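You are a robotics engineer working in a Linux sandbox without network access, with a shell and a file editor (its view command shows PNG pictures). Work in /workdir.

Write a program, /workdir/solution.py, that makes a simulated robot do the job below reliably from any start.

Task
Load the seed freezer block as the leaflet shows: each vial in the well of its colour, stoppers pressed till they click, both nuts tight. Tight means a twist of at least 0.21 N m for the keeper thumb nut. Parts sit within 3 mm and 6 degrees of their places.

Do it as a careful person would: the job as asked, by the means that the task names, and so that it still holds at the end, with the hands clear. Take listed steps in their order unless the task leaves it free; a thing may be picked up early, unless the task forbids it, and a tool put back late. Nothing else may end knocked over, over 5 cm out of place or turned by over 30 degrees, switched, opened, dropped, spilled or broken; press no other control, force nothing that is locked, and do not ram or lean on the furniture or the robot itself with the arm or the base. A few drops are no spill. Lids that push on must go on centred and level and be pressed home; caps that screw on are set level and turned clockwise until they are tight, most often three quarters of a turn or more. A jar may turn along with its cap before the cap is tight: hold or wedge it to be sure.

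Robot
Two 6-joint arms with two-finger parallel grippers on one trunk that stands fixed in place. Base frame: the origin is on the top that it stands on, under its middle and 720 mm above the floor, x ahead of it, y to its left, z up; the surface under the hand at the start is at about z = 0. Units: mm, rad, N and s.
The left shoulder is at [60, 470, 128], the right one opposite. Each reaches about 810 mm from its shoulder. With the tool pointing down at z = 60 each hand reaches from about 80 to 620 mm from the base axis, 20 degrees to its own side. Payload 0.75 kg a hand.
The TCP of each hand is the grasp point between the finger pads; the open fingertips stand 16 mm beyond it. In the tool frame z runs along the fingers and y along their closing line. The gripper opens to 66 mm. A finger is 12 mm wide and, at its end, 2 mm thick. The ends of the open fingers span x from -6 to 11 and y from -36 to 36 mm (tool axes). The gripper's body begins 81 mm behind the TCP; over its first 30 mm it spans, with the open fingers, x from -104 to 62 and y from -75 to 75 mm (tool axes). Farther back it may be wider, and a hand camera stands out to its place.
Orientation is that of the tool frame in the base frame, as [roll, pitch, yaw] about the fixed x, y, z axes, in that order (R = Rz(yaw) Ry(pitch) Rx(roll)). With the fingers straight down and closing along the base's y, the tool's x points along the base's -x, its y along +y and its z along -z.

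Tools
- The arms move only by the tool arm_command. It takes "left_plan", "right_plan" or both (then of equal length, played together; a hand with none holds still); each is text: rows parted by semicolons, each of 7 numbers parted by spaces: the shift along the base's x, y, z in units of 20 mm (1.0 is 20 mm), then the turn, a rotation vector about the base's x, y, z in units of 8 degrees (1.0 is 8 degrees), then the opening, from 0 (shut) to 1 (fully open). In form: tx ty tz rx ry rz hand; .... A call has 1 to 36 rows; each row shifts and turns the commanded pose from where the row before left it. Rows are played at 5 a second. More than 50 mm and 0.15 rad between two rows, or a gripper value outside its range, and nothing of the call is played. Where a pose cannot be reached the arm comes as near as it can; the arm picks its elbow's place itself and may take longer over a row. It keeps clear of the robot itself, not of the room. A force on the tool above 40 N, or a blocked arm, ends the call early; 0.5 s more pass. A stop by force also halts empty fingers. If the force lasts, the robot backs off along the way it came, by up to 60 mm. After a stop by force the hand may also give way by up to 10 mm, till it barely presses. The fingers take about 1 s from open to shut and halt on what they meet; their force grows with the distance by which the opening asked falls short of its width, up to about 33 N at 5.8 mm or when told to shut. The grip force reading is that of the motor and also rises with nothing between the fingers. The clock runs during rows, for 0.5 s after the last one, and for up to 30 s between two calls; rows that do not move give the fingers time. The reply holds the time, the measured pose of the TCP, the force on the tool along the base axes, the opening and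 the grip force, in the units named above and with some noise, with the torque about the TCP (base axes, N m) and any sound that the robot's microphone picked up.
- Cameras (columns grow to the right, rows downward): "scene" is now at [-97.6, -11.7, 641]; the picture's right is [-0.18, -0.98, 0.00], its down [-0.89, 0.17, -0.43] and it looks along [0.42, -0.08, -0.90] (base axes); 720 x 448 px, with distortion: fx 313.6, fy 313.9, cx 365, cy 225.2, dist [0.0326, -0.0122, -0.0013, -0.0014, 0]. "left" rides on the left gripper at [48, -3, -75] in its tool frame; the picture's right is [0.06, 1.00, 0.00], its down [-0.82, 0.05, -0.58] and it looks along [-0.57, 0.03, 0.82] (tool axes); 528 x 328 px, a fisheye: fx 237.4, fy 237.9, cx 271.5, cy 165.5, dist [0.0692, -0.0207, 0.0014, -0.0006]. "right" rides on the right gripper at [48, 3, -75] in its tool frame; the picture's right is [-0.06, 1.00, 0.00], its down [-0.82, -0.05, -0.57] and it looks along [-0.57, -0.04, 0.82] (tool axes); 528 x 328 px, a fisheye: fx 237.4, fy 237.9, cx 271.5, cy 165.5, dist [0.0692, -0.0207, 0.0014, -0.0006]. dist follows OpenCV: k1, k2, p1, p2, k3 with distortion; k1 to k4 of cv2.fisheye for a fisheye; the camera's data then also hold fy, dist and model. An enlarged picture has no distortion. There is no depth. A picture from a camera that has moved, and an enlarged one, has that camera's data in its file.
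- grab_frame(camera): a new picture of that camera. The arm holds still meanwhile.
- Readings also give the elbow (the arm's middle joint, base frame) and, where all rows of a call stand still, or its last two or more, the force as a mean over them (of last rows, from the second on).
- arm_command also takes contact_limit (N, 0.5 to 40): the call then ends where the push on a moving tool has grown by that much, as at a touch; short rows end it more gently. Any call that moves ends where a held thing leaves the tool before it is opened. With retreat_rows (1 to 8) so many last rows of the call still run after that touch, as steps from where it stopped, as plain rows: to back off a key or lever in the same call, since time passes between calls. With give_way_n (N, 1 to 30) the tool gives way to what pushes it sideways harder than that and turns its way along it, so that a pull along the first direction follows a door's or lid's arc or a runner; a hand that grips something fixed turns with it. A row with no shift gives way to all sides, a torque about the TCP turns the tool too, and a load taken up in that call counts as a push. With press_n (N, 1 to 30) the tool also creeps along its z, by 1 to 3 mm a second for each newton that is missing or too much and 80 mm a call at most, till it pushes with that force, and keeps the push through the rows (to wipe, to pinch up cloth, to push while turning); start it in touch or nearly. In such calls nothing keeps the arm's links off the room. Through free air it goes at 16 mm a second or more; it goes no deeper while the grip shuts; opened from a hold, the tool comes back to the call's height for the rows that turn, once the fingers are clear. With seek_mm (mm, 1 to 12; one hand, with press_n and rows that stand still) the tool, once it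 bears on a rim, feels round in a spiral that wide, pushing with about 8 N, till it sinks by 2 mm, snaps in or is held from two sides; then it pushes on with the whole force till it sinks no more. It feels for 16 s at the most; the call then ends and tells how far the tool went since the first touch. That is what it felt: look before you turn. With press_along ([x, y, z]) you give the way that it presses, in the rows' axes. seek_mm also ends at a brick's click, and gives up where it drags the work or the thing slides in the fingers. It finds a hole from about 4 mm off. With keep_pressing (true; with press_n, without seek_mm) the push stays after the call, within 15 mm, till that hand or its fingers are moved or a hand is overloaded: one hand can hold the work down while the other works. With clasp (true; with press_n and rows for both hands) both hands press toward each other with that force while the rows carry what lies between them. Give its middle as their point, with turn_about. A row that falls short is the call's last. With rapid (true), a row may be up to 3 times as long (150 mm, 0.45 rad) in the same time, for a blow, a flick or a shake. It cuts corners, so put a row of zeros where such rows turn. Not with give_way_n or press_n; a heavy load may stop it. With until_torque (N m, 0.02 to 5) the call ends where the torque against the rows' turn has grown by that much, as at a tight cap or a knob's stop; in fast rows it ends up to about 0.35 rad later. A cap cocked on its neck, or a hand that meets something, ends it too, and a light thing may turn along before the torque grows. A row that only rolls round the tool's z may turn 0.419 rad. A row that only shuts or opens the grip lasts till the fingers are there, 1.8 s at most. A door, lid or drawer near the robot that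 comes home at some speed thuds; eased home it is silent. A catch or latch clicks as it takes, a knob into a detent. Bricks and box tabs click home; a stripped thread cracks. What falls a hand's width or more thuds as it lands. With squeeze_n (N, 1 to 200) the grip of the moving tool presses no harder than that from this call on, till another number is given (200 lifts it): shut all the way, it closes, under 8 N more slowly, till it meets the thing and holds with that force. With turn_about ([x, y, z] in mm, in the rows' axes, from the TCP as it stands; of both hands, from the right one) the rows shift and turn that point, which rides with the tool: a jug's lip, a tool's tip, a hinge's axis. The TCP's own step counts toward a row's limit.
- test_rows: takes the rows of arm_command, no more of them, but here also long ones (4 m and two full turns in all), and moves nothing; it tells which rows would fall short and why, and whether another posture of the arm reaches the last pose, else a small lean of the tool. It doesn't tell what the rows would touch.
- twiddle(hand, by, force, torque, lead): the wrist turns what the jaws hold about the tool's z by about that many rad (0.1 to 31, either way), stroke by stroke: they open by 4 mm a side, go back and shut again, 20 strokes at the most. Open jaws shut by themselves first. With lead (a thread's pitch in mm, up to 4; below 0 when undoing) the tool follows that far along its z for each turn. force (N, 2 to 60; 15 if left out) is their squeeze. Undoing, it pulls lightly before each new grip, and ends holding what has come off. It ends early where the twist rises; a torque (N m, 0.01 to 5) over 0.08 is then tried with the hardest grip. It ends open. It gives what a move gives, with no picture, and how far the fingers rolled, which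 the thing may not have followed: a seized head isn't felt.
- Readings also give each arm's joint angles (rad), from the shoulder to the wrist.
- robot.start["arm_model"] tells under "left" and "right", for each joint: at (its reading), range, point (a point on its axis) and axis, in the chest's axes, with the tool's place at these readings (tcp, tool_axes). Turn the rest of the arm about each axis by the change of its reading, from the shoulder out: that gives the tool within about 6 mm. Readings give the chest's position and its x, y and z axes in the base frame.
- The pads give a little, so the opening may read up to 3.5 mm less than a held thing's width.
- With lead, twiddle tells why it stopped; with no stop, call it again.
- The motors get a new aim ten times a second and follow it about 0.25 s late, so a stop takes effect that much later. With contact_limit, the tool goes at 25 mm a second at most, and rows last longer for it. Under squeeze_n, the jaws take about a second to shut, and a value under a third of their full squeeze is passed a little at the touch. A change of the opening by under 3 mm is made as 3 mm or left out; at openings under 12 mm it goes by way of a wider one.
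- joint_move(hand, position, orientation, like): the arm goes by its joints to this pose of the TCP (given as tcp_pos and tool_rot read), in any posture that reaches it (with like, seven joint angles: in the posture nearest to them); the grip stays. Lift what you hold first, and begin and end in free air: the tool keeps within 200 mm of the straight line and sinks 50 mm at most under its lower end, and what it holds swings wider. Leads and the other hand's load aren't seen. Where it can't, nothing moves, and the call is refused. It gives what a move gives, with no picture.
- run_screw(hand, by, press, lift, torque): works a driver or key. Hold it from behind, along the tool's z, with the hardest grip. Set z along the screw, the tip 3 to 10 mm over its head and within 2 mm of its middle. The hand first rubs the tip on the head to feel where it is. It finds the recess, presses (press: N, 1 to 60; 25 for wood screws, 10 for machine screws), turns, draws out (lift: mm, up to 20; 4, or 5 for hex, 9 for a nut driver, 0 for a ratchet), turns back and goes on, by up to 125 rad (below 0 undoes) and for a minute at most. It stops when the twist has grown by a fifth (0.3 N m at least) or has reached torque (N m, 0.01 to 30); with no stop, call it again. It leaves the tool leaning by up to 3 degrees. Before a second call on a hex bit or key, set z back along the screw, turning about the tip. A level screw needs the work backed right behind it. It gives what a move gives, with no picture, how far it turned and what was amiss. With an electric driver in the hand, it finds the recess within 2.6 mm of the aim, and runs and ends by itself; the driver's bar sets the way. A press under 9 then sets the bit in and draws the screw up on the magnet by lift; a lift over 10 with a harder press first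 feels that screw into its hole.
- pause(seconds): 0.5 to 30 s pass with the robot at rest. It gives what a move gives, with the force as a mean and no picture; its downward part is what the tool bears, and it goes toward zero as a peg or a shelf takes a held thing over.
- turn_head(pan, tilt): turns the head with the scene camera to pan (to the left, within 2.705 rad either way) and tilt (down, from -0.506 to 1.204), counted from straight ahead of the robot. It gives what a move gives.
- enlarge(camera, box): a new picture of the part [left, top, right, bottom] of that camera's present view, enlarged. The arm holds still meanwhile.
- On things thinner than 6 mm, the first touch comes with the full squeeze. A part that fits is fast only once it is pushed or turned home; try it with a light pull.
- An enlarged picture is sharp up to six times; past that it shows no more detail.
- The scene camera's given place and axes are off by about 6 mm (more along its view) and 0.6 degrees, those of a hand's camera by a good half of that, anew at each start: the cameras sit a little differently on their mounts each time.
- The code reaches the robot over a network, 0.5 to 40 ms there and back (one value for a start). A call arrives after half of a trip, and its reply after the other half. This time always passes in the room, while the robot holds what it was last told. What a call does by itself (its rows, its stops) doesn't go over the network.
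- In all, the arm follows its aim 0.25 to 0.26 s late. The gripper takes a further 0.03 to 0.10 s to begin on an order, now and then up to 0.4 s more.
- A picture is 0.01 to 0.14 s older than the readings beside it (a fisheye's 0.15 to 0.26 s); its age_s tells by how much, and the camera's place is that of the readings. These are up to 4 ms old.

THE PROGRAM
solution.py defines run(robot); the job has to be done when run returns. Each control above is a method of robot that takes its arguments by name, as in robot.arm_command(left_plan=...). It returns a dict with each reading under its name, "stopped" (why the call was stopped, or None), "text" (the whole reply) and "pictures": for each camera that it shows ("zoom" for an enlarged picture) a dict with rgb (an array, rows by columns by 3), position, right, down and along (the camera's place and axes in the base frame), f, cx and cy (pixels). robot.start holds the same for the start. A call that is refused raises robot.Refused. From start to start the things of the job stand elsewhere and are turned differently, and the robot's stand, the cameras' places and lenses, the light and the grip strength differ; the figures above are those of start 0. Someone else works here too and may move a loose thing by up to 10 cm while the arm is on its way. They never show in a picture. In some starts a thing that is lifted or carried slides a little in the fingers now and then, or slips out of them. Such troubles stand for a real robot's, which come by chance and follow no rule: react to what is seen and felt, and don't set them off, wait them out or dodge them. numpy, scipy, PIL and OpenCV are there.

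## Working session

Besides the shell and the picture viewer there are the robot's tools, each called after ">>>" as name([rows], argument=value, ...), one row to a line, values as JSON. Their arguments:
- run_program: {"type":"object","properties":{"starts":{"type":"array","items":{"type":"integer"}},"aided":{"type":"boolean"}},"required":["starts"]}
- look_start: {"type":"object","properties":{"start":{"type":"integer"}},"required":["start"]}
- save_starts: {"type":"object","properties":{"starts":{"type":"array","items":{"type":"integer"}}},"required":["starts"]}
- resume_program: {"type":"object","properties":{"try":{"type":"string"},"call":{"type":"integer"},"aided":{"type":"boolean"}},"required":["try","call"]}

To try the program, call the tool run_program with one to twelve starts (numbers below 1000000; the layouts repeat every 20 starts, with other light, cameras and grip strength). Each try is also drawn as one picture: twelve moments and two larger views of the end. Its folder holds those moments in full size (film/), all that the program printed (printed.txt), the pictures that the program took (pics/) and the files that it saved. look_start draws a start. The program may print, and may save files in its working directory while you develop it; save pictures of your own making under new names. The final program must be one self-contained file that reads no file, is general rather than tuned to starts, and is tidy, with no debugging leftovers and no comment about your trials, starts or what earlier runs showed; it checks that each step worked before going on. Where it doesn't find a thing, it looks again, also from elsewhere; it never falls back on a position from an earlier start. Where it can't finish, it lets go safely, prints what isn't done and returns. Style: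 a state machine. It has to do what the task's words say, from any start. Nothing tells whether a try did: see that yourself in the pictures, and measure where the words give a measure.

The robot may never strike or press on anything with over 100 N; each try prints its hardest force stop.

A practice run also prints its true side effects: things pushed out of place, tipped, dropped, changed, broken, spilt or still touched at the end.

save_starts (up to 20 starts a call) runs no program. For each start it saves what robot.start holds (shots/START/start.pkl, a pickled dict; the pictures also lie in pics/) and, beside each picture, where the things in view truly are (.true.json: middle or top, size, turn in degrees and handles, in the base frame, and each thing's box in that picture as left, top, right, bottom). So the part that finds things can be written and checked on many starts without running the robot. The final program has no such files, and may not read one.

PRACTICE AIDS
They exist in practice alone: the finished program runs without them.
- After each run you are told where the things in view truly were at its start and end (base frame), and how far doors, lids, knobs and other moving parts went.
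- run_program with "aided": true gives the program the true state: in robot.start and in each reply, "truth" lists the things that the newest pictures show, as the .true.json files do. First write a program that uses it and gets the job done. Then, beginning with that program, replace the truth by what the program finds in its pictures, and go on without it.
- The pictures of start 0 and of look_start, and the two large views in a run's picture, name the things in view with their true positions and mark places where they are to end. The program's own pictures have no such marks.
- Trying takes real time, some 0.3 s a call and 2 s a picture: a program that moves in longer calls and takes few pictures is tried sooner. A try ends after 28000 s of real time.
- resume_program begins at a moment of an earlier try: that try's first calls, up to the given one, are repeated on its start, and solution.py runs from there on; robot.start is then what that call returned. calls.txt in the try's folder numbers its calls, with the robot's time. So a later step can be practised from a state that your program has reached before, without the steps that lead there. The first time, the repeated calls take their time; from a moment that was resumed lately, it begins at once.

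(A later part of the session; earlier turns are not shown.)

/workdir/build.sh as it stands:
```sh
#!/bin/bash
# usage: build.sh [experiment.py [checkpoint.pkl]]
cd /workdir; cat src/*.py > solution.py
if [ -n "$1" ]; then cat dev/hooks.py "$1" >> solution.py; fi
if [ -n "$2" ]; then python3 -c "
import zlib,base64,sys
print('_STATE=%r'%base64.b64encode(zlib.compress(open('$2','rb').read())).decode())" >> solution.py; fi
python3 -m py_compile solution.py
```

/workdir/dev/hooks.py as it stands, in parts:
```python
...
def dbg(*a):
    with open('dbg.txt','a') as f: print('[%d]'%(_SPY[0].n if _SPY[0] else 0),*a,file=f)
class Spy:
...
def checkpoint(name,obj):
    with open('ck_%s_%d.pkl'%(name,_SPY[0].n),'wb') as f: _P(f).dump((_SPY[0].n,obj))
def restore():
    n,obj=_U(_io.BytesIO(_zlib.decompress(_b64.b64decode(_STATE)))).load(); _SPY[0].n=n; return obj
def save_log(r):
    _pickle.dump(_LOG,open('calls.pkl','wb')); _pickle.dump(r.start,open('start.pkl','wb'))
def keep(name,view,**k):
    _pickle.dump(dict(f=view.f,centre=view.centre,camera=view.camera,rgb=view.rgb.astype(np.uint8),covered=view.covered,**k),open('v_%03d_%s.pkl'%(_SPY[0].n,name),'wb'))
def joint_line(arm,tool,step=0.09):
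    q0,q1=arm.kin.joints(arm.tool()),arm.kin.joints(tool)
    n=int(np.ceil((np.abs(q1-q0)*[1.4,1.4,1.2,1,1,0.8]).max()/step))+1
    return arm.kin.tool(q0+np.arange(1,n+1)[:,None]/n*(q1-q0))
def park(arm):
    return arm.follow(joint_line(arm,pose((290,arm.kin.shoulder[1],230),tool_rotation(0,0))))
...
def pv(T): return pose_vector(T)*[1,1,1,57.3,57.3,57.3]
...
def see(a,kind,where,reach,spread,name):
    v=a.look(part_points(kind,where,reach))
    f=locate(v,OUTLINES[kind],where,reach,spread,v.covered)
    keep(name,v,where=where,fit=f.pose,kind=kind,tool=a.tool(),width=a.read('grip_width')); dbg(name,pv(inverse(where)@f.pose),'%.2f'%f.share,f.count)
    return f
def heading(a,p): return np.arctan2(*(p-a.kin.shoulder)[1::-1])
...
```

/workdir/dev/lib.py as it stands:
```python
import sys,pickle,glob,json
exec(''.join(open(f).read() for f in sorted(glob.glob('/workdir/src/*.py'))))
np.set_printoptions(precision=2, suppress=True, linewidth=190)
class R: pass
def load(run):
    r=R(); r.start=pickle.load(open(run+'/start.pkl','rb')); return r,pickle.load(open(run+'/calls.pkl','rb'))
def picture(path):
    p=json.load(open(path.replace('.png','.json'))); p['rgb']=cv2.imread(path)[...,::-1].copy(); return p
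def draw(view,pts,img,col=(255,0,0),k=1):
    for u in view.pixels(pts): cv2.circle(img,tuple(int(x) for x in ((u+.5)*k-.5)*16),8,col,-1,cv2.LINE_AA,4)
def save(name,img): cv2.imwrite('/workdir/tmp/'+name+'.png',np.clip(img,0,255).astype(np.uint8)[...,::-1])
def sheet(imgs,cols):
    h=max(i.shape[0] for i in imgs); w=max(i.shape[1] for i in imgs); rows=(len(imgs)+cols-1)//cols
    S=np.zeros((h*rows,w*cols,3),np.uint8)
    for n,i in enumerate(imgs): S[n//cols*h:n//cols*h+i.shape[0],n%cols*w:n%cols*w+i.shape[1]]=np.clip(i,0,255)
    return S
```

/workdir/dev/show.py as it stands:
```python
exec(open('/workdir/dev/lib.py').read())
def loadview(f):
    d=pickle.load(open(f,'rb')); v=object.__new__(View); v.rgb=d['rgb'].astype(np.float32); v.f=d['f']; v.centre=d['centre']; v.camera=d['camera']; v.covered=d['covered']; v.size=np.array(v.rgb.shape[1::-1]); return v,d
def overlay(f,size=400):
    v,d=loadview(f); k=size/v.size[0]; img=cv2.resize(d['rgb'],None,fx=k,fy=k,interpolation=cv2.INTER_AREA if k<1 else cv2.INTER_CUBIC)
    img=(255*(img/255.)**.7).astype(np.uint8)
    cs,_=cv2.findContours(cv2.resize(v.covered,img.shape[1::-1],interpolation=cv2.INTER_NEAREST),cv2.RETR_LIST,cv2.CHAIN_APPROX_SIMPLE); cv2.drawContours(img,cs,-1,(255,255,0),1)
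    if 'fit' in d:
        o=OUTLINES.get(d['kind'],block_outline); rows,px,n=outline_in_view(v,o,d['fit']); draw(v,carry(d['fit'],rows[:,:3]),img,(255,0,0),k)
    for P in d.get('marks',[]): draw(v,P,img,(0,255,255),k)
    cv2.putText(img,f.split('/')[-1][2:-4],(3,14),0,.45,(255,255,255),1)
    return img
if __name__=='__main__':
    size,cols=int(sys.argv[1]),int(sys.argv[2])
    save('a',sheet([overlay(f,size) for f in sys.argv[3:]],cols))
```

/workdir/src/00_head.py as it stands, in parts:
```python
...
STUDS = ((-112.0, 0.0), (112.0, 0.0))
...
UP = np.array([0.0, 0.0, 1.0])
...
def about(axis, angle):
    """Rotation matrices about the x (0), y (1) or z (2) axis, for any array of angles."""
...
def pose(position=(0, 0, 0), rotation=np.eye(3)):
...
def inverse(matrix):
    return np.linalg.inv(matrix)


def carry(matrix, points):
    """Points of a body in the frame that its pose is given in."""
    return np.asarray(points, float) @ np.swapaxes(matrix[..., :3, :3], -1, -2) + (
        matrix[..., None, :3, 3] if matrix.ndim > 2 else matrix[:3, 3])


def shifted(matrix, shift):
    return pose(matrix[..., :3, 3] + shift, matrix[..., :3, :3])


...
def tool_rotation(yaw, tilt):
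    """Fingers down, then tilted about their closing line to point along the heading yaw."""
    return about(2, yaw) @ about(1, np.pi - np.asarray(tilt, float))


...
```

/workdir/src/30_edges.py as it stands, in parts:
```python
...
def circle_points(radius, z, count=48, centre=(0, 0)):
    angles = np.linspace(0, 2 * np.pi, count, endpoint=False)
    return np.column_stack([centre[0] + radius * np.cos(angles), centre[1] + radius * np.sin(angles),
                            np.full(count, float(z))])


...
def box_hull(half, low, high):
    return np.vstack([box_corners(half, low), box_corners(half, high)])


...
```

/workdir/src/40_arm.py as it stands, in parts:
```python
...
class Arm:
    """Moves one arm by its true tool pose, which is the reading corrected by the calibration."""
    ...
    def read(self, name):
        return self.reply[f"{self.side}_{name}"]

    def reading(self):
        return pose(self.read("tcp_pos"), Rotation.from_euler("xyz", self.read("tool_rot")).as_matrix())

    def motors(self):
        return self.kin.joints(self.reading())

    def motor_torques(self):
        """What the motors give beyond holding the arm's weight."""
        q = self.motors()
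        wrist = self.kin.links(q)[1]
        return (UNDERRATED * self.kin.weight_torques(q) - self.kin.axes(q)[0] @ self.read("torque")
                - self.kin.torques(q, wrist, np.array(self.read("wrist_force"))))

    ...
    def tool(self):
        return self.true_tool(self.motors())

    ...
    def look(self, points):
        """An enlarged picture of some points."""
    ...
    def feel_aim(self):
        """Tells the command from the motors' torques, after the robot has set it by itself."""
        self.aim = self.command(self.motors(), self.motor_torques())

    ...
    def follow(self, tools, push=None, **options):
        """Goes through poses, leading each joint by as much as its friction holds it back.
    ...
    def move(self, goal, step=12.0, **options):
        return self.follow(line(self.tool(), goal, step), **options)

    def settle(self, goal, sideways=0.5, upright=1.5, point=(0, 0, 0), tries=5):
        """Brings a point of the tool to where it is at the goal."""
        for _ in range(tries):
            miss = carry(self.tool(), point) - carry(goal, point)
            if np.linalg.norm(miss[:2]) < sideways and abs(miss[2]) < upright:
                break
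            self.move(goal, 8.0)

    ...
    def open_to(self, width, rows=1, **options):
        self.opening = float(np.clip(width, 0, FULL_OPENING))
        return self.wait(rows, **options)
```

```bash
cd /workdir && cut -c1-700 runs/018_start1/dbg.txt; python3 dev/show.py 400 4 runs/018_start1/v_*.pkl
```

```text
[189] nut_high [-1.12  0.87 -2.84  0.    0.    0.  ] 0.93 126
[191] nut_hover [ 0.1   0.51 -2.25 -0.    0.    0.  ] 0.99 135
[193] nut_low [-0.1  -0.28 -1.77 -0.    0.    0.  ] 0.96 130
[199] nut_at [-0.18  0.12 -1.75 -0.    0.01  0.  ] 0.97 133
[200] shut 26.0 31.0
[201] nut_shut [-1.26  0.43 -1.63 -0.27 -0.02 -0.  ] 0.97 97
[203] nut_held [-0.18  0.1   0.11  0.3   0.35  0.  ] 0.98 99
[203] held [   0.41    0.05   22.06  -57.86 -170.4    -0.51]
[203] [272.52 151.52  99.5 ]
[212] above bottom-target [-0.11  0.47  1.9 ] lean 0.2 F [2.2, -1.3, 6.1] w 26.0 [] ['stops so far: 3, the hardest at 40 N']
[213]    down 0 bottom-target [-0.99  0.44 -0.61] lean 0.2 F [1.6, -2.3, 10.0] w 26.0 [] ['stops so far: 3, the hardest at 40 N']
[214]    down -2 bottom-target [-0.88  0.32 -0.61] lean 0.2 F [1.0, -1.9, 15.3] w 26.0 [] ['stops so far: 3, the hardest at 40 N']
[215]    down -4 bottom-target [-0.78 -0.03 -0.62] lean 0.2 F [0.9, -1.5, 15.8] w 26.0 [] ['stops so far: 3, the hardest at 40 N']
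[216]    down -6 bottom-target [ 0.73 -0.81 -4.81] lean 0.4 F [0.9, 0.6, 9.2] w 25.6 [] ['stops so far: 3, the hardest at 40 N']
[217] nut_on [-0.14  0.13  0.39  0.31  0.36 -0.  ] 1.00 100
[218] t: 329.4
left_tcp_pos: [267.6, 153.3, 108.1]
left_tool_rot: [-3.128, 0.007, -0.426]
left_wrist_force: [4.6, -5.7, 1.3]
left_mean force: [4.9, -6.06, 2.55]
left_torque: [0.3, 0.14, -0.02]
left_grip_width: 66.0
left_grip_force: 0.0
left_joint angles: [0.995, 0.143, 0.0, 1.798, -0.009, 1.215, -2.569]
left_elbow: [115.2, 385.1, 415.9]
right_tcp_pos: [283.1, -469.8, 238.4]
right_tool_rot: [-3.14, 0.005, 3.14]
right_wrist_force: [0.8, -0.1, -0.7]
right_mean force: [0.85, -0.04, -0.05]
right_torque: [-0.02, 0.01, 0.02]
right_grip_width: 34.4
right_grip_force: 0.1
right_joint angles: [0.003, -0.452, 0.0, 1.976, -0.002, 1.614, 0.005]
right_elbow: [-16.9, -470.0, 423.9]
chest position: [0.3, 0.1, 127.8]
chest axes: [[1.0, 0.0, 0.0], [0.0, 1.0, 0.0], [0.0, 0.0, 1.0]]
head pan, tilt: [0.058, 1.093]
stops so far: 3, the hardest at 40 N
fingers rolled: 4.904
strokes: 5 dict_keys(['stopped', 'text', 't', 'left_tcp_pos', 'left_tool_rot', 'left_wrist_force', 'left_mean force', 'left_torque', 'left_grip_width', 'left_grip_force', 'left_joint angles', 'left_elbow', 'right_tcp_pos', 'right_tool_rot', 'right_wrist_force', 'right_mean force', 'right_torque', 'right_grip_width', 'right_grip_force', 'right_joint angles', 'right_elbow', 'chest position', 'chest axes', 'head pan, tilt', 'stops so far', 'fingers rolled', 'strokes', 'truth', 'pictures'])
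[218] []
[219] nut_tw [-0.05 -0.42  0.15 -0.45  0.02  0.  ] 0.96 132
[220] t: 402.7
left_tcp_pos: [266.7, 153.4, 108.4]
left_tool_rot: [-3.11, 0.002, -0.456]
left_wrist_force: [-0.1, 2.1, 4.9]
left_mean force: [0.03, 1.95, 4.31]
left_torque: [0.06, 0.03, -0.01]
left_grip_width: 65.6
left_grip_force: 0.2
left_joint angles: [1.005, 0.143, 0.0, 1.798, -0.028, 1.218, -2.583]
left_elbow: [114.9, 383.9, 415.8]
right_tcp_pos: [282.9, -469.8, 238.7]
right_tool_rot: [-3.14, 0.007, 3.138]
right_wrist_force: [-0.7, 0.3, 0.3]
right_mean force: [0.17, 0.0, 0.0]
right_torque: [-0.01, -0.06, 0.02]
right_grip_width: 34.4
right_grip_force: 0.2
right_joint angles: [0.003, -0.454, 0.0, 1.976, -0.002, 1.614, 0.007]
right_elbow: [-18.0, -470.2, 423.9]
chest position: [0.3, 0.1, 127.8]
chest axes: [[1.0, 0.0, 0.0], [0.0, 1.0, 0.0], [0.0, 0.0, 1.0]]
head pan, tilt: [0.058, 1.093]
stops so far: 3, the hardest at 40 N
fingers rolled: 0.052
strokes: 3 dict_keys(['stopped', 'text', 't', 'left_tcp_pos', 'left_tool_rot', 'left_wrist_force', 'left_mean force', 'left_torque', 'left_grip_width', 'left_grip_force', 'left_joint angles', 'left_elbow', 'right_tcp_pos', 'right_tool_rot', 'right_wrist_force', 'right_mean force', 'right_torque', 'right_grip_width', 'right_grip_force', 'right_joint angles', 'right_elbow', 'chest position', 'chest axes', 'head pan, tilt', 'stops so far', 'fingers rolled', 'strokes', 'truth', 'pictures'])
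[220] []
[221] nut_tw [-0.33 -0.2   0.09 -0.16 -0.08  0.  ] 0.99 134
[222] t: 475.3
left_tcp_pos: [265.6, 154.2, 109.0]
left_tool_rot: [-3.095, 0.026, -0.787]
left_wrist_force: [0.8, -0.9, 4.4]
left_mean force: [1.91, 0.52, 5.93]
left_torque: [0.29, 0.13, 0.01]
left_grip_width: 66.0
left_grip_force: 0.0
left_joint angles: [1.016, 0.15, 0.0, 1.787, -0.042, 1.241, -2.901]
left_elbow: [115.2, 381.8, 416.2]
right_tcp_pos: [282.9, -469.8, 238.8]
right_tool_rot: [-3.14, 0.007, 3.138]
right_wrist_force: [-1.2, -0.4, 0.2]
right_mean force: [-0.15, 0.17, 0.15]
right_torque: [-0.03, -0.03, 0.03]
right_grip_width: 34.4
right_grip_force: 0.0
right_joint angles: [0.003, -0.454, 0.0, 1.976, -0.002, 1.614, 0.007]
right_elbow: [-18.0, -470.2, 423.9]
chest position: [0.3, 0.1, 127.8]
chest axes: [[1.0, 0.0, 0.0], [0.0, 1.0, 0.0], [0.0, 0.0, 1.0]]
head pan, tilt: [0.058, 1.093]
stops so far: 3, the hardest at 40 N
fingers rolled: 0.052
strokes: 3 dict_keys(['stopped', 'text', 't', 'left_tcp_pos', 'left_tool_rot', 'left_wrist_force', 'left_mean force', 'left_torque', 'left_grip_width', 'left_grip_force', 'left_joint angles', 'left_elbow', 'right_tcp_pos', 'right_tool_rot', 'right_wrist_force', 'right_mean force', 'right_torque', 'right_grip_width', 'right_grip_force', 'right_joint angles', 'right_elbow', 'chest position', 'chest axes', 'head pan, tilt', 'stops so far', 'fingers rolled', 'strokes', 'truth', 'pictures'])
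[222] []
[223] nut_tw [-0.26  0.02  0.1  -0.61  0.7  -0.  ] 0.97 132
```

View /workdir/tmp/a.png

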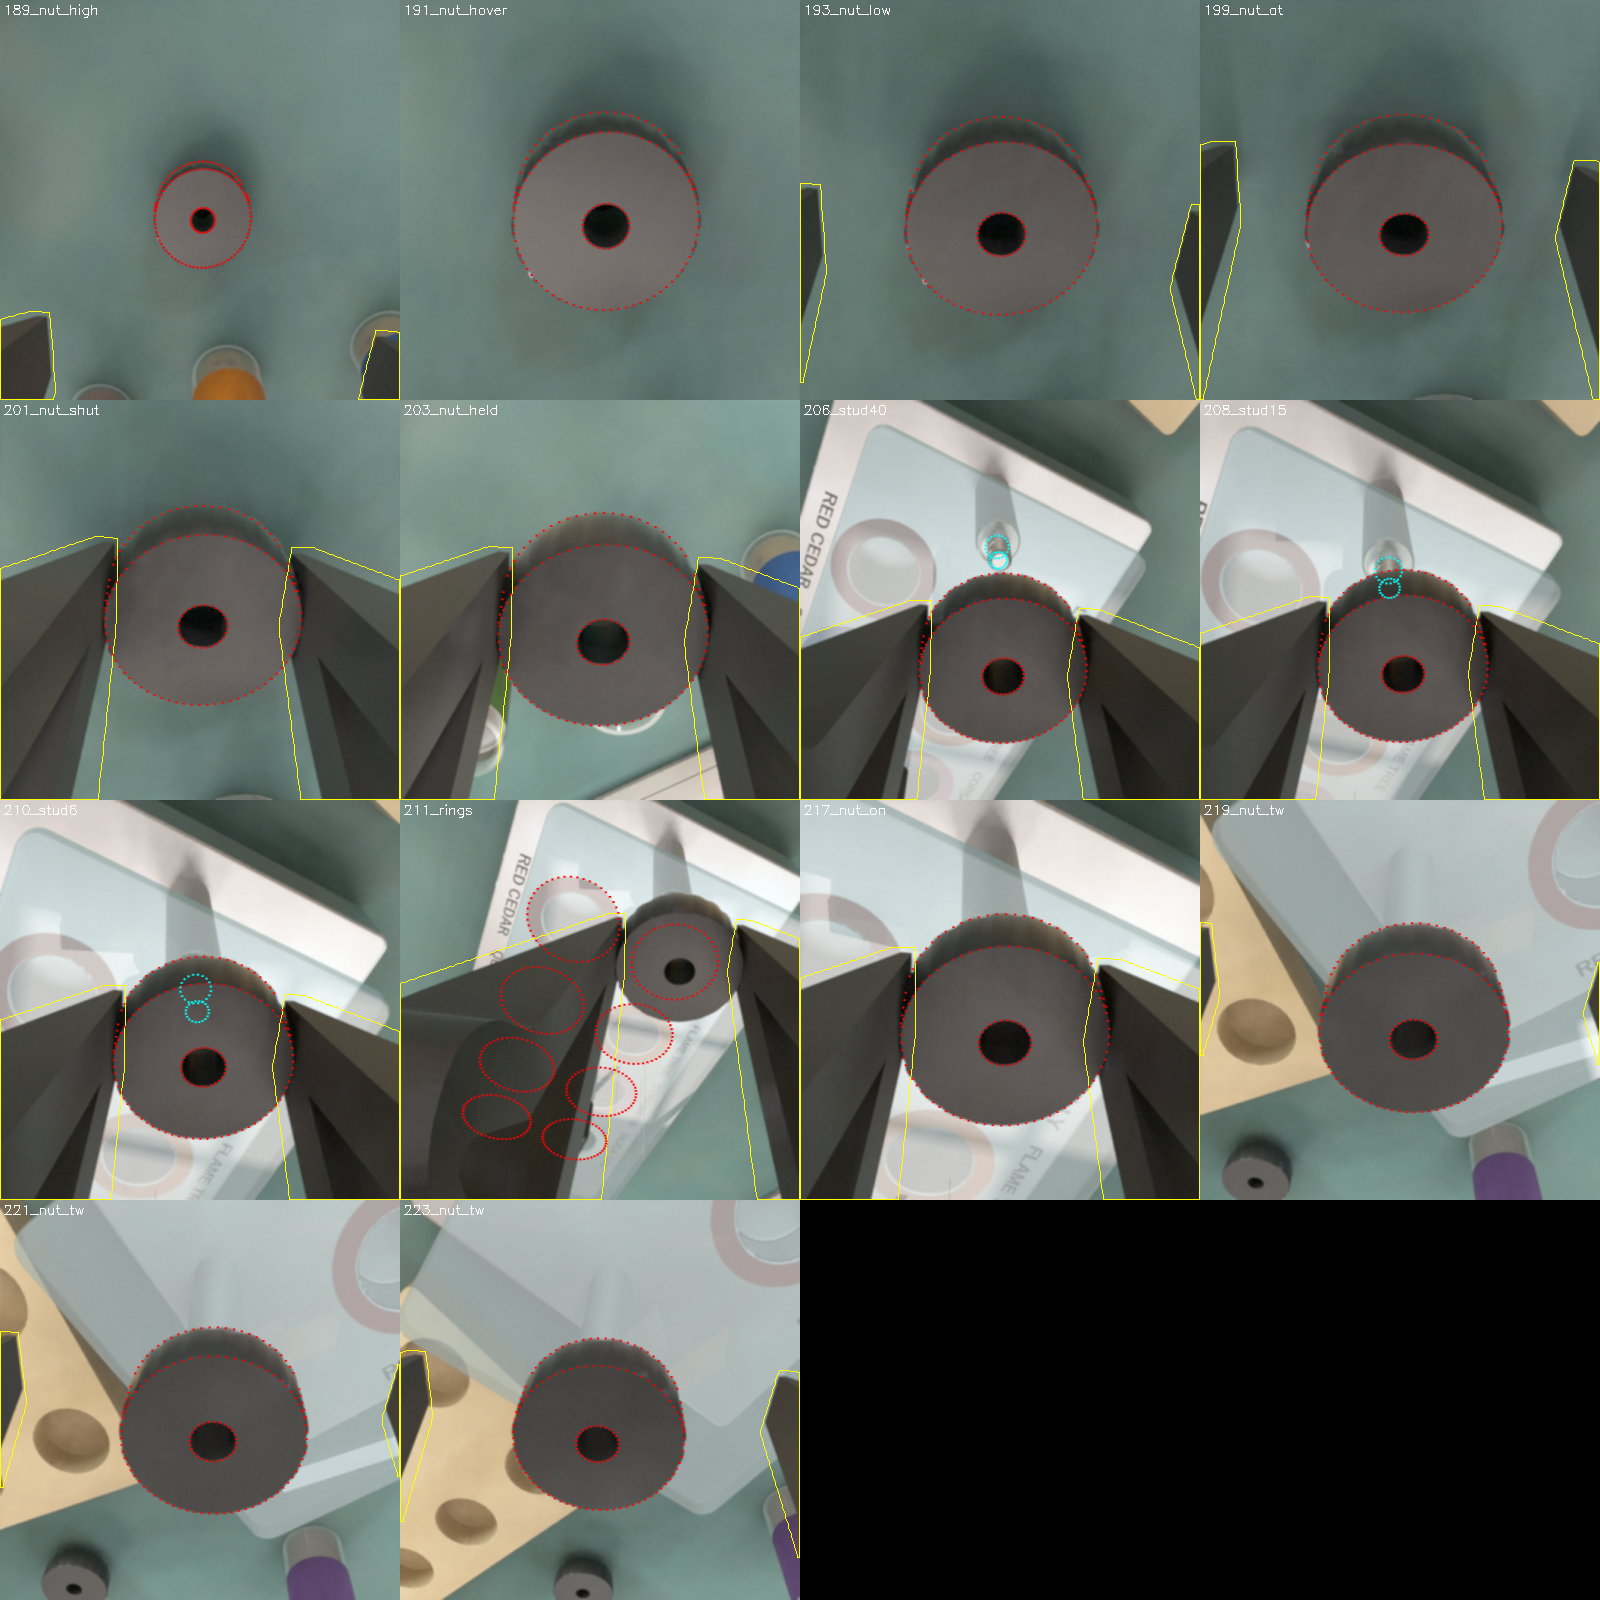

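```bash
cd /workdir && ls runs/018_start1 runs/018_start1/film; cat runs/018_start1/printed.txt; tail -12 runs/018_start1/calls.txt; python3 - <<'EOF'
import pickle
L=pickle.load(open('/workdir/runs/018_start1/calls.pkl','rb'))
for n,name,k,r in L:
    if name=='twiddle': print(n,k,r['stopped'],r['t'])
print([t['name'] for t in L[-1][3].get('truth',[])])
EOF
```

```text
runs/018_start1:
calls.pkl
calls.txt
ck_nut_211.pkl
ck_nuton_217.pkl
dbg.txt
film
film.png
pics
printed.txt
solution.py
start.pkl
v_189_nut_high.pkl
v_191_nut_hover.pkl
v_193_nut_low.pkl
v_199_nut_at.pkl
v_201_nut_shut.pkl
v_203_nut_held.pkl
v_206_stud40.pkl
v_208_stud15.pkl
v_210_stud6.pkl
v_211_rings.pkl
v_217_nut_on.pkl
v_219_nut_tw.pkl
v_221_nut_tw.pkl
v_223_nut_tw.pkl

runs/018_start1/film:
00_198s.png
01_208s.png
02_221s.png
03_221s.png
04_233s.png
05_246s.png
06_260s.png
07_329s.png
08_403s.png
09_403s.png
10_475s.png
11_475s.png
212 261.0 s arm_command
213 261.9 s arm_command
214 262.8 s arm_command
215 263.9 s arm_command
216 265.0 s arm_command
217 265.1 s enlarge
218 329.4 s twiddle
219 329.4 s enlarge
220 402.7 s twiddle
221 402.7 s enlarge
222 475.3 s twiddle
223 475.4 s enlarge
218 {'hand': 'left', 'by': 20, 'lead': 1.0, 'torque': 0.3} None 329.4
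220 {'hand': 'left', 'by': 20, 'lead': 1.0, 'torque': 0.3} None 402.7
222 {'hand': 'left', 'by': 20, 'lead': 1.0, 'torque': 0.3} None 475.3
['seed freezer block', 'seed vial', 'seed vial', 'seed vial', 'seed vial', 'seed vial', 'seed vial', 'seed vial', 'silica gel cartridge', 'keeper plate', 'stopper', 'stopper', 'stopper', 'stopper', 'stopper', 'stopper']
```

View /workdir/runs/018_start1/film.png

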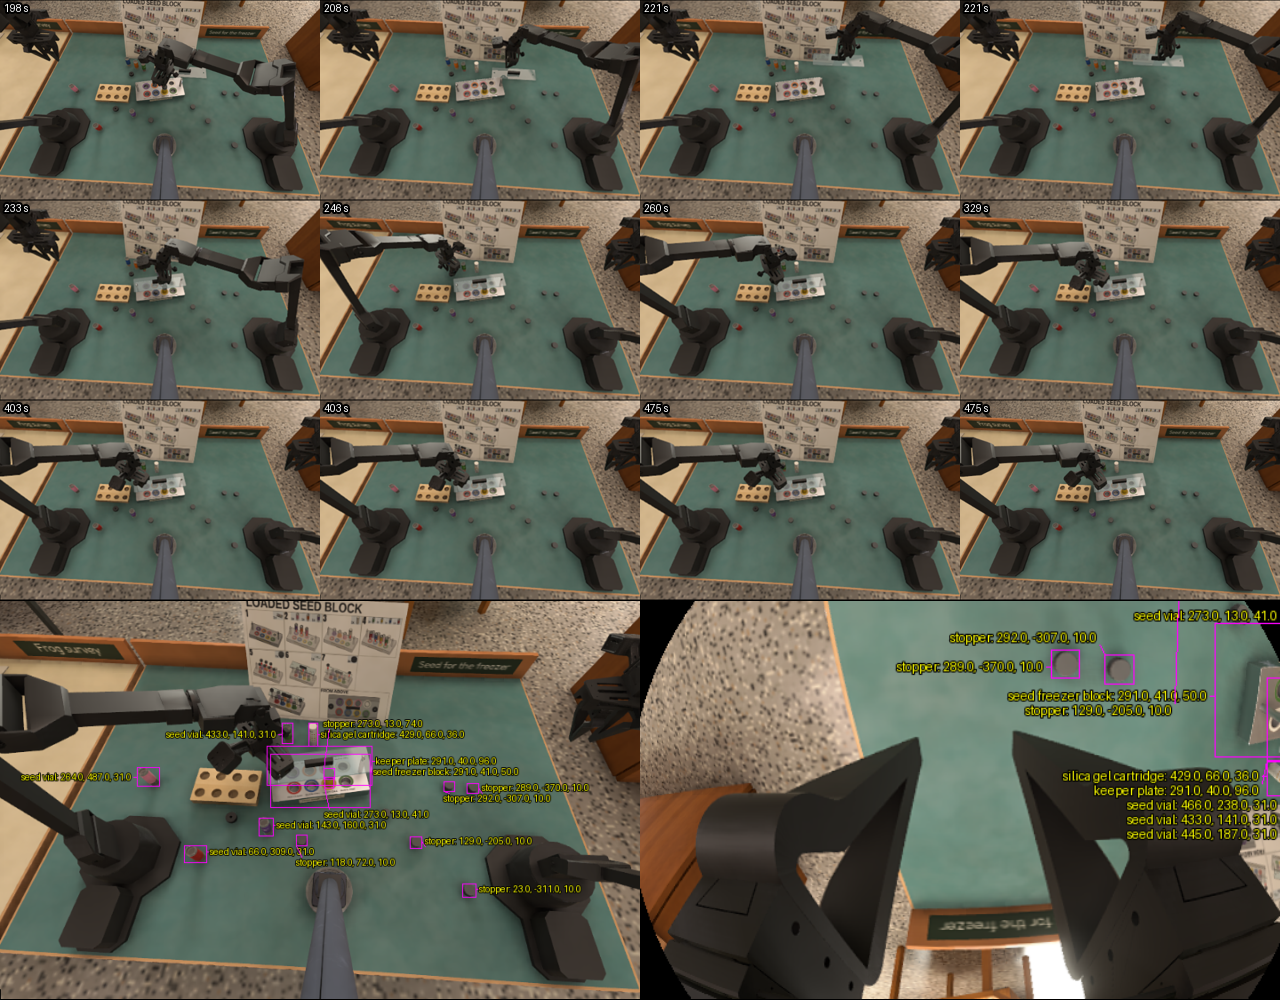

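```bash
cd /workdir && cat > dev/e9.py <<'EOF'
def run(robot):
    robot=Spy(robot); arms,cal,T0,seat=restore(); a=arms[0]; blk=cal.block
    a.reply=robot.start; a.opening=66; a.feel_aim(); dbg('tool',pv(a.tool()),'reading',pv(a.reading()))
    a.move(shifted(a.tool(),40*UP)); dbg(a.tool()[:3,3])
    h=heading(a,seat)
    for name,yaw,tilt,off in (('side',h,1.2,(-75,12)),('side2',h,1.35,(-60,-20))):
        T=pose(seat+off[0]*np.array([np.cos(h),np.sin(h),0])+(off[1]+40)*UP,tool_rotation(yaw,tilt)@about(2,np.pi if name=='side2' else 0))
        if name=='side2': continue
        T=pose(seat-70*np.array([np.cos(h),np.sin(h),0])+45*UP,tool_rotation(h,0.6)@about(2,0))
        a.follow(joint_line(a,T)); dbg(a.motors())
        v=a.look(carry(pose(seat),box_hull((20,20),-25,15))); keep(name,v,marks=[carry(blk,circle_points(r,z,20,STUDS[0])) for r,z in((6,84.5),(3,89.5),(2.1,99.5))])
    a.follow(joint_line(a,shifted(a.tool(),60*UP))); park(a)
    b=arms[1]; b.reply=a.reply; b.open_to(66); h=heading(b,seat)
    T=pose(seat-170*np.array([np.cos(h),np.sin(h),0])+60*UP,tool_rotation(h,1.0))
    b.follow(joint_line(b,shifted(T,60*UP))); b.move(T); dbg(b.motors())
    v=b.look(carry(pose(seat),box_hull((25,25),-25,15))); keep('sideb',v,marks=[carry(blk,circle_points(r,z,20,STUDS[0])) for r,z in((6,84.5),(3,89.5),(2.1,99.5))])
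    save_log(robot)
EOF
./build.sh dev/e9.py runs/018_start1/ck_nuton_217.pkl && echo ok
```

```text
ok
```

>>> resume_program(try="018_start1", call=218, aided=true)

```text
start 1: the program ran to its end; ended at 350 s after 9 calls; force stops 0; side effects: none; picture: runs/019_start1/film.png
truly, at the start (base frame, mm): seed freezer block middle [292.0, 41.0, 50.0], turned -79.0 degrees; seed vial middle [66.0, 309.0, 31.0], turned 163.0 degrees; seed vial middle [466.0, 238.0, 31.0], turned 131.0 degrees; seed vial middle [383.0, 329.0, 31.0], turned 84.0 degrees; seed vial middle [433.0, 141.0, 31.0], turned -2.0 degrees; seed vial middle [143.0, 160.0, 31.0], turned -109.0 degrees; seed vial middle [445.0, 187.0, 31.0], turned 68.0 degrees; seed vial middle [264.0, 487.0, 31.0], turned 171.0 degrees; silica gel cartridge middle [429.0, 66.0, 36.0], turned -144.0 degrees; keeper plate middle [431.0, -99.0, 12.0], turned 89.0 degrees; stopper middle [118.0, 72.0, 10.0], turned -9.0 degrees; stopper middle [289.0, -370.0, 10.0], turned 23.0 degrees; stopper middle [23.0, -311.0, 10.0], turned -18.0 degrees; stopper middle [289.0, -204.0, 10.0], turned -128.0 degrees; stopper middle [292.0, -307.0, 10.0], turned -174.0 degrees; stopper middle [129.0, -205.0, 10.0], turned 106.0 degrees
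truly, at the end (base frame, mm): seed freezer block middle [292.0, 41.0, 50.0], turned -79.0 degrees; seed vial middle [66.0, 309.0, 31.0], turned 163.0 degrees; seed vial middle [466.0, 238.0, 31.0], turned 131.0 degrees; seed vial middle [272.0, 13.0, 41.0], turned 42.0 degrees; seed vial middle [433.0, 141.0, 31.0], turned -2.0 degrees; seed vial middle [143.0, 160.0, 31.0], turned -109.0 degrees; seed vial middle [445.0, 187.0, 31.0], turned 68.0 degrees; seed vial middle [264.0, 487.0, 31.0], turned 171.0 degrees; silica gel cartridge middle [429.0, 66.0, 36.0], turned -144.0 degrees; keeper plate middle [291.0, 40.0, 96.0], turned 101.0 degrees; stopper middle [118.0, 72.0, 10.0], turned -9.0 degrees; stopper middle [23.0, -311.0, 10.0], turned -18.0 degrees; stopper middle [272.0, 13.0, 74.0], turned -110.0 degrees; stopper middle [129.0, -205.0, 10.0], turned 106.0 degrees; stopper middle [200.0, -135.0, 10.0], turned -60.0 degrees; keeper thumb nut middle [169.0, 256.0, 8.0], turned -103.0 degrees
```

```bash
cd /workdir && cut -c1-400 runs/019_start1/dbg.txt; python3 dev/show.py 600 2 runs/019_start1/v_*.pkl
```

```text
[217] tool [ 271.46  152.38  106.36 -173.92   39.44   -1.33] reading [ 267.4   153.3   108.3  -175.14   37.79    0.36]
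[218] [270.73 153.01 145.66]
[219] [-0.98 -0.26  2.22 -0.02  0.59 -0.02]
[225] [ 1.24  0.21  1.92 -0.07  0.02  0.07]
```

View /workdir/tmp/a.png

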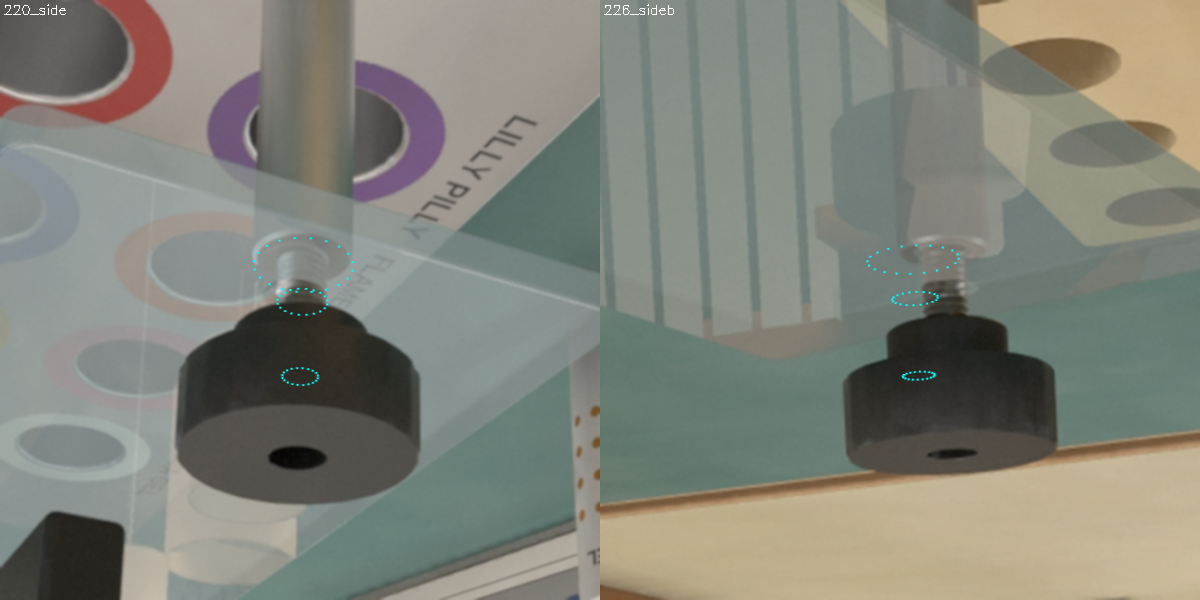

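```bash
cd /workdir
cat > dev/e10.py <<'EOF'
def spun(T,c,ang): return pose(c)@pose(rotation=about(2,ang))@pose(-c)@T
def run(robot):
    robot=Spy(robot); arms,cal,T0,seat=restore(); a=arms[0]; blk=cal.block
    def tq(): return a.motor_torques()[5]
    N=a.tool()@a.held; c=N[:3,3].copy()
    for k in range(9):
        q6=a.motors()[5]; span=2.7-q6; T=a.tool()
        n=int(span/0.14); ang=np.arange(1,n+1)/n*span
        st=a.follow([shifted(spun(T,c,-x),-x/6.283*UP) for x in ang],push=(0,0,-1),until_torque=0.15)
        dbg('stroke',k,st,'q6 %.2f -> %.2f'%(q6,a.motors()[5]),'tq %.3f'%tq(),a.read('torque'),a.read('wrist_force'),(a.tool()@a.held)[:3,3],a.reply.get('heard'),a.read('grip_width'))
        if st: break
        a.open_to(40); T=a.tool(); span=a.motors()[5]+2.7
        n=int(span/0.14); ang=np.arange(1,n+1)/n*span
        G=pose(c*[1,1,0]+[0,0,(T@a.held)[2,3]+22],T[:3,:3])
        a.follow([spun(G,c,x) for x in ang]); G=spun(G,c,span)
        f=see(a,'nut',pose(c*[1,1,0]+[0,0,(T@a.held)[2,3]]),3,[2,2,3,.001,.001,.001],'nut_open'); c=f.pose[:3,3].copy(); dbg(c)
        G=pose(c+22*UP,G[:3,:3]); a.settle(G,.6,1.); a.open_to(0,2); a.held=inverse(a.tool())@f.pose
    checkpoint('seated',(arms,cal,T0,c))
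    T=a.tool(); q0=a.motors()[5]
    for i in range(1,30):
        x=0.03*i if i<15 else 0.45+0.1*(i-15)
        a.follow([spun(T,c,-x)],push=(0,0,0)); dbg('x %.2f q %.3f tq %.3f'%(x,a.motors()[5]-q0,tq()),a.read('torque'),a.reply.get('heard'),a.read('grip_width'))
        if a.motors()[5]>2.9: break
    a.open_to(40); f=see(a,'nut',pose(c),3,[2,2,3,.001,.001,.001],'nut_end'); dbg(f.pose[:3,3]); a.move(shifted(a.tool(),50*UP))
    save_log(robot)
EOF
./build.sh dev/e10.py runs/018_start1/ck_nuton_217.pkl && echo ok
```

```text
ok
```

>>> resume_program(try="018_start1", call=217, aided=true)

```text
start 1: the program ran to its end; ended at 472 s after 103 calls; force stops 0; side effects: none; picture: runs/020_start1/film.png
truly, at the start (base frame, mm): seed freezer block middle [292.0, 41.0, 50.0], turned -79.0 degrees; seed vial middle [66.0, 309.0, 31.0], turned 163.0 degrees; seed vial middle [466.0, 238.0, 31.0], turned 131.0 degrees; seed vial middle [383.0, 329.0, 31.0], turned 84.0 degrees; seed vial middle [433.0, 141.0, 31.0], turned -2.0 degrees; seed vial middle [143.0, 160.0, 31.0], turned -109.0 degrees; seed vial middle [445.0, 187.0, 31.0], turned 68.0 degrees; seed vial middle [264.0, 487.0, 31.0], turned 171.0 degrees; silica gel cartridge middle [429.0, 66.0, 36.0], turned -144.0 degrees; keeper plate middle [431.0, -99.0, 12.0], turned 89.0 degrees; stopper middle [118.0, 72.0, 10.0], turned -9.0 degrees; stopper middle [289.0, -370.0, 10.0], turned 23.0 degrees; stopper middle [23.0, -311.0, 10.0], turned -18.0 degrees; stopper middle [289.0, -204.0, 10.0], turned -128.0 degrees; stopper middle [292.0, -307.0, 10.0], turned -174.0 degrees; stopper middle [129.0, -205.0, 10.0], turned 106.0 degrees
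truly, at the end (base frame, mm): seed freezer block middle [289.0, 42.0, 50.0], turned -77.0 degrees; seed vial middle [66.0, 309.0, 31.0], turned 163.0 degrees; seed vial middle [466.0, 238.0, 31.0], turned 131.0 degrees; seed vial middle [271.0, 14.0, 41.0], turned 43.0 degrees; seed vial middle [433.0, 141.0, 31.0], turned -2.0 degrees; seed vial middle [143.0, 160.0, 31.0], turned -109.0 degrees; seed vial middle [445.0, 187.0, 31.0], turned 68.0 degrees; seed vial middle [264.0, 487.0, 31.0], turned 171.0 degrees; silica gel cartridge middle [429.0, 66.0, 36.0], turned -144.0 degrees; keeper plate middle [288.0, 41.0, 96.0], turned 103.0 degrees; stopper middle [118.0, 72.0, 10.0], turned -9.0 degrees; stopper middle [289.0, -370.0, 10.0], turned 23.0 degrees; stopper middle [23.0, -311.0, 10.0], turned -18.0 degrees; stopper middle [271.0, 14.0, 74.0], turned -109.0 degrees; stopper middle [292.0, -307.0, 10.0], turned -174.0 degrees; stopper middle [129.0, -205.0, 10.0], turned 106.0 degrees
```

```bash
cd /workdir && cut -c1-300 runs/020_start1/dbg.txt
```

```text
[218] stroke 0 None q6 -0.01 -> 2.70 tq 0.102 [-0.6, -0.12, 0.12] [-9.3, 13.7, 1.5] [272.2  151.08  94.46] None 25.6
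[222] nut_open [-0.71  0.88  0.28 -0.01  0.    0.  ] 0.98 133
[222] [272.54 151.59  94.85]
[227] stroke 1 None q6 -2.71 -> 2.71 tq 0.064 [-0.43, -0.22, 0.08] [-6.9, 7.2, -0.1] [271.65 151.    94.03] None 26.8
[231] nut_open [-0.95  0.69 -0.76 -0.    0.    0.  ] 0.98 133
[231] [271.59 152.28  93.27]
[237] stroke 2 None q6 -2.71 -> 2.69 tq 0.073 [-0.24, -0.1, 0.08] [-4.5, 3.4, -1.0] [270.63 151.7   92.37] None 26.0
[241] nut_open [-0.21 -0.24  0.11 -0.01 -0.    0.  ] 0.99 136
[241] [271.37 152.04  92.86]
[249] stroke 3 None q6 -2.71 -> 2.70 tq 0.054 [-0.17, -0.21, 0.06] [-4.1, 5.1, 0.2] [270.77 151.55  92.04] None 26.8
[253] nut_open [-0.1   0.23 -0.02 -0.01  0.    0.  ] 0.97 132
[253] [271.27 152.27  92.12]
[261] stroke 4 None q6 -2.71 -> 2.70 tq 0.100 [-0.63, -0.11, 0.12] [-6.8, 11.2, 0.2] [270.75 151.93  91.36] None 26.4
[265] nut_open [ 0.02 -0.02  0.2  -0.01  0.    0.  ] 0.98 134
[265] [271.29 152.26  91.57]
[268] stroke 5 None q6 -2.71 -> 2.71 tq 0.100 [-0.32, -0.34, 0.11] [-8.7, 12.6, -0.6] [270.64 151.63  90.67] None 25.6
[272] nut_open [ 0.02 -0.07 -0.52 -0.    0.    0.  ] 0.96 131
[272] [271.31 152.19  90.26]
[280] stroke 6 None q6 -2.72 -> 2.72 tq 0.132 [-0.49, -0.21, 0.15] [-6.6, 9.3, 0.4] [270.13 151.76  89.5 ] None 26.8
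[284] nut_open [-0.87 -0.11  0.02 -0.01 -0.    0.  ] 0.95 130
[284] [270.44 152.08  89.52]
[288] STOPPED arm_command stopped in row 22 (left hand): the torque grew by the amount asked; the commanded pose is now the measured one
[288] stroke 7 stopped in row 22 (left hand): the torque grew by the amount asked; the commanded pose is now the measured one q6 -2.72 -> 0.18 tq -0.301 [-0.08, 0.18, -0.31] [0.4, 0.0, 0.3] [270.43 151.73  89.12] None 25.6
[289] x 0.03 q 0.002 tq 0.320 [0.0, -0.36, 0.34] None 25.6
[290] x 0.06 q 0.029 tq 0.327 [0.15, -0.09, 0.33] None 25.6
[291] x 0.09 q 0.054 tq 0.384 [-0.39, -0.33, 0.41] None 25.6
[292] x 0.12 q 0.089 tq 0.384 [-0.32, -0.36, 0.41] None 25.6
[293] x 0.15 q 0.116 tq 0.368 [0.3, 0.04, 0.36] None 25.6
[294] x 0.18 q 0.148 tq 0.467 [-0.28, -0.48, 0.5] None 25.6
[295] x 0.21 q 0.178 tq 0.511 [-0.32, -0.37, 0.54] None 25.6
[296] x 0.24 q 0.207 tq 0.463 [-0.22, -0.21, 0.48] None 25.6
[297] x 0.27 q 0.241 tq 0.475 [0.51, 0.21, 0.45] None 25.6
[298] x 0.30 q 0.261 tq 0.627 [-0.18, 0.04, 0.63] None 25.6
[299] x 0.33 q 0.291 tq 0.540 [-0.21, -0.25, 0.56] None 25.6
[300] x 0.36 q 0.327 tq 0.609 [-0.07, -0.13, 0.62] None 25.6
[301] x 0.39 q 0.353 tq 0.643 [-0.38, -0.27, 0.67] None 26.0
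[302] x 0.42 q 0.386 tq 0.613 [-0.14, -0.41, 0.64] None 26.0
[303] x 0.45 q 0.415 tq 0.569 [-0.17, -0.47, 0.6] None 26.0
[304] x 0.55 q 0.520 tq 0.598 [-0.24, -0.25, 0.62] None 26.4
[305] x 0.65 q 0.627 tq 0.481 [-0.3, -0.16, 0.5] None 26.8
[306] x 0.75 q 0.747 tq 0.320 [-0.36, -0.39, 0.35] None 26.0
[307] x 0.85 q 0.823 tq 0.566 [0.32, -0.23, 0.56] None 25.6
[308] x 0.95 q 0.945 tq 0.189 [-0.07, -0.26, 0.2] None 25.6
[309] x 1.05 q 1.040 tq 0.320 [-0.21, -0.29, 0.34] None 25.6
[310] x 1.15 q 1.127 tq 0.523 [-0.37, -0.26, 0.55] None 25.6
[311] x 1.25 q 1.247 tq 0.287 [-0.37, -0.22, 0.31] None 25.2
[312] x 1.35 q 1.337 tq 0.395 [-0.25, -0.09, 0.41] None 24.4
[313] x 1.45 q 1.434 tq 0.401 [-0.29, -0.21, 0.42] None 24.0
[314] x 1.55 q 1.526 tq 0.483 [-0.5, -0.25, 0.51] None 23.2
[315] x 1.65 q 1.599 tq 0.790 [0.01, 0.02, 0.79] None 23.6
[316] x 1.75 q 1.695 tq 0.929 [0.01, -0.03, 0.93] None 23.6
[317] x 1.85 q 1.824 tq 0.324 [-0.11, -0.1, 0.33] None 20.8
[319] nut_end [-3.5  -0.33 -0.04 -0.    0.    0.  ] 1.00 137
[319] [266.94 151.75  89.48]
```

```bash
cd /workdir
cat > dev/s1.py <<'EOF'
def run(robot):
    robot=Spy(robot); arms=[Arm(robot,s) for s in('left','right')]
    for a in arms: park(a)
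    r=robot.turn_head(pan=0.0,tilt=1.0)
    full=robot.grab_frame(camera='scene')['pictures']['scene']; truths=[robot.truth]
    tiles=[]
    for top in (60,178,296):
        for left in (75,265,455):
            tiles.append(robot.enlarge(camera='scene',box=[left,top,left+200,top+125])['pictures']['zoom']); truths.append(robot.truth)
    _pickle.dump(dict(full=full,tiles=tiles,truths=truths,start=robot.start,head=list(r['pictures'])),open('survey.pkl','wb'))
EOF
./build.sh dev/s1.py && echo ok
```

```text
ok
```

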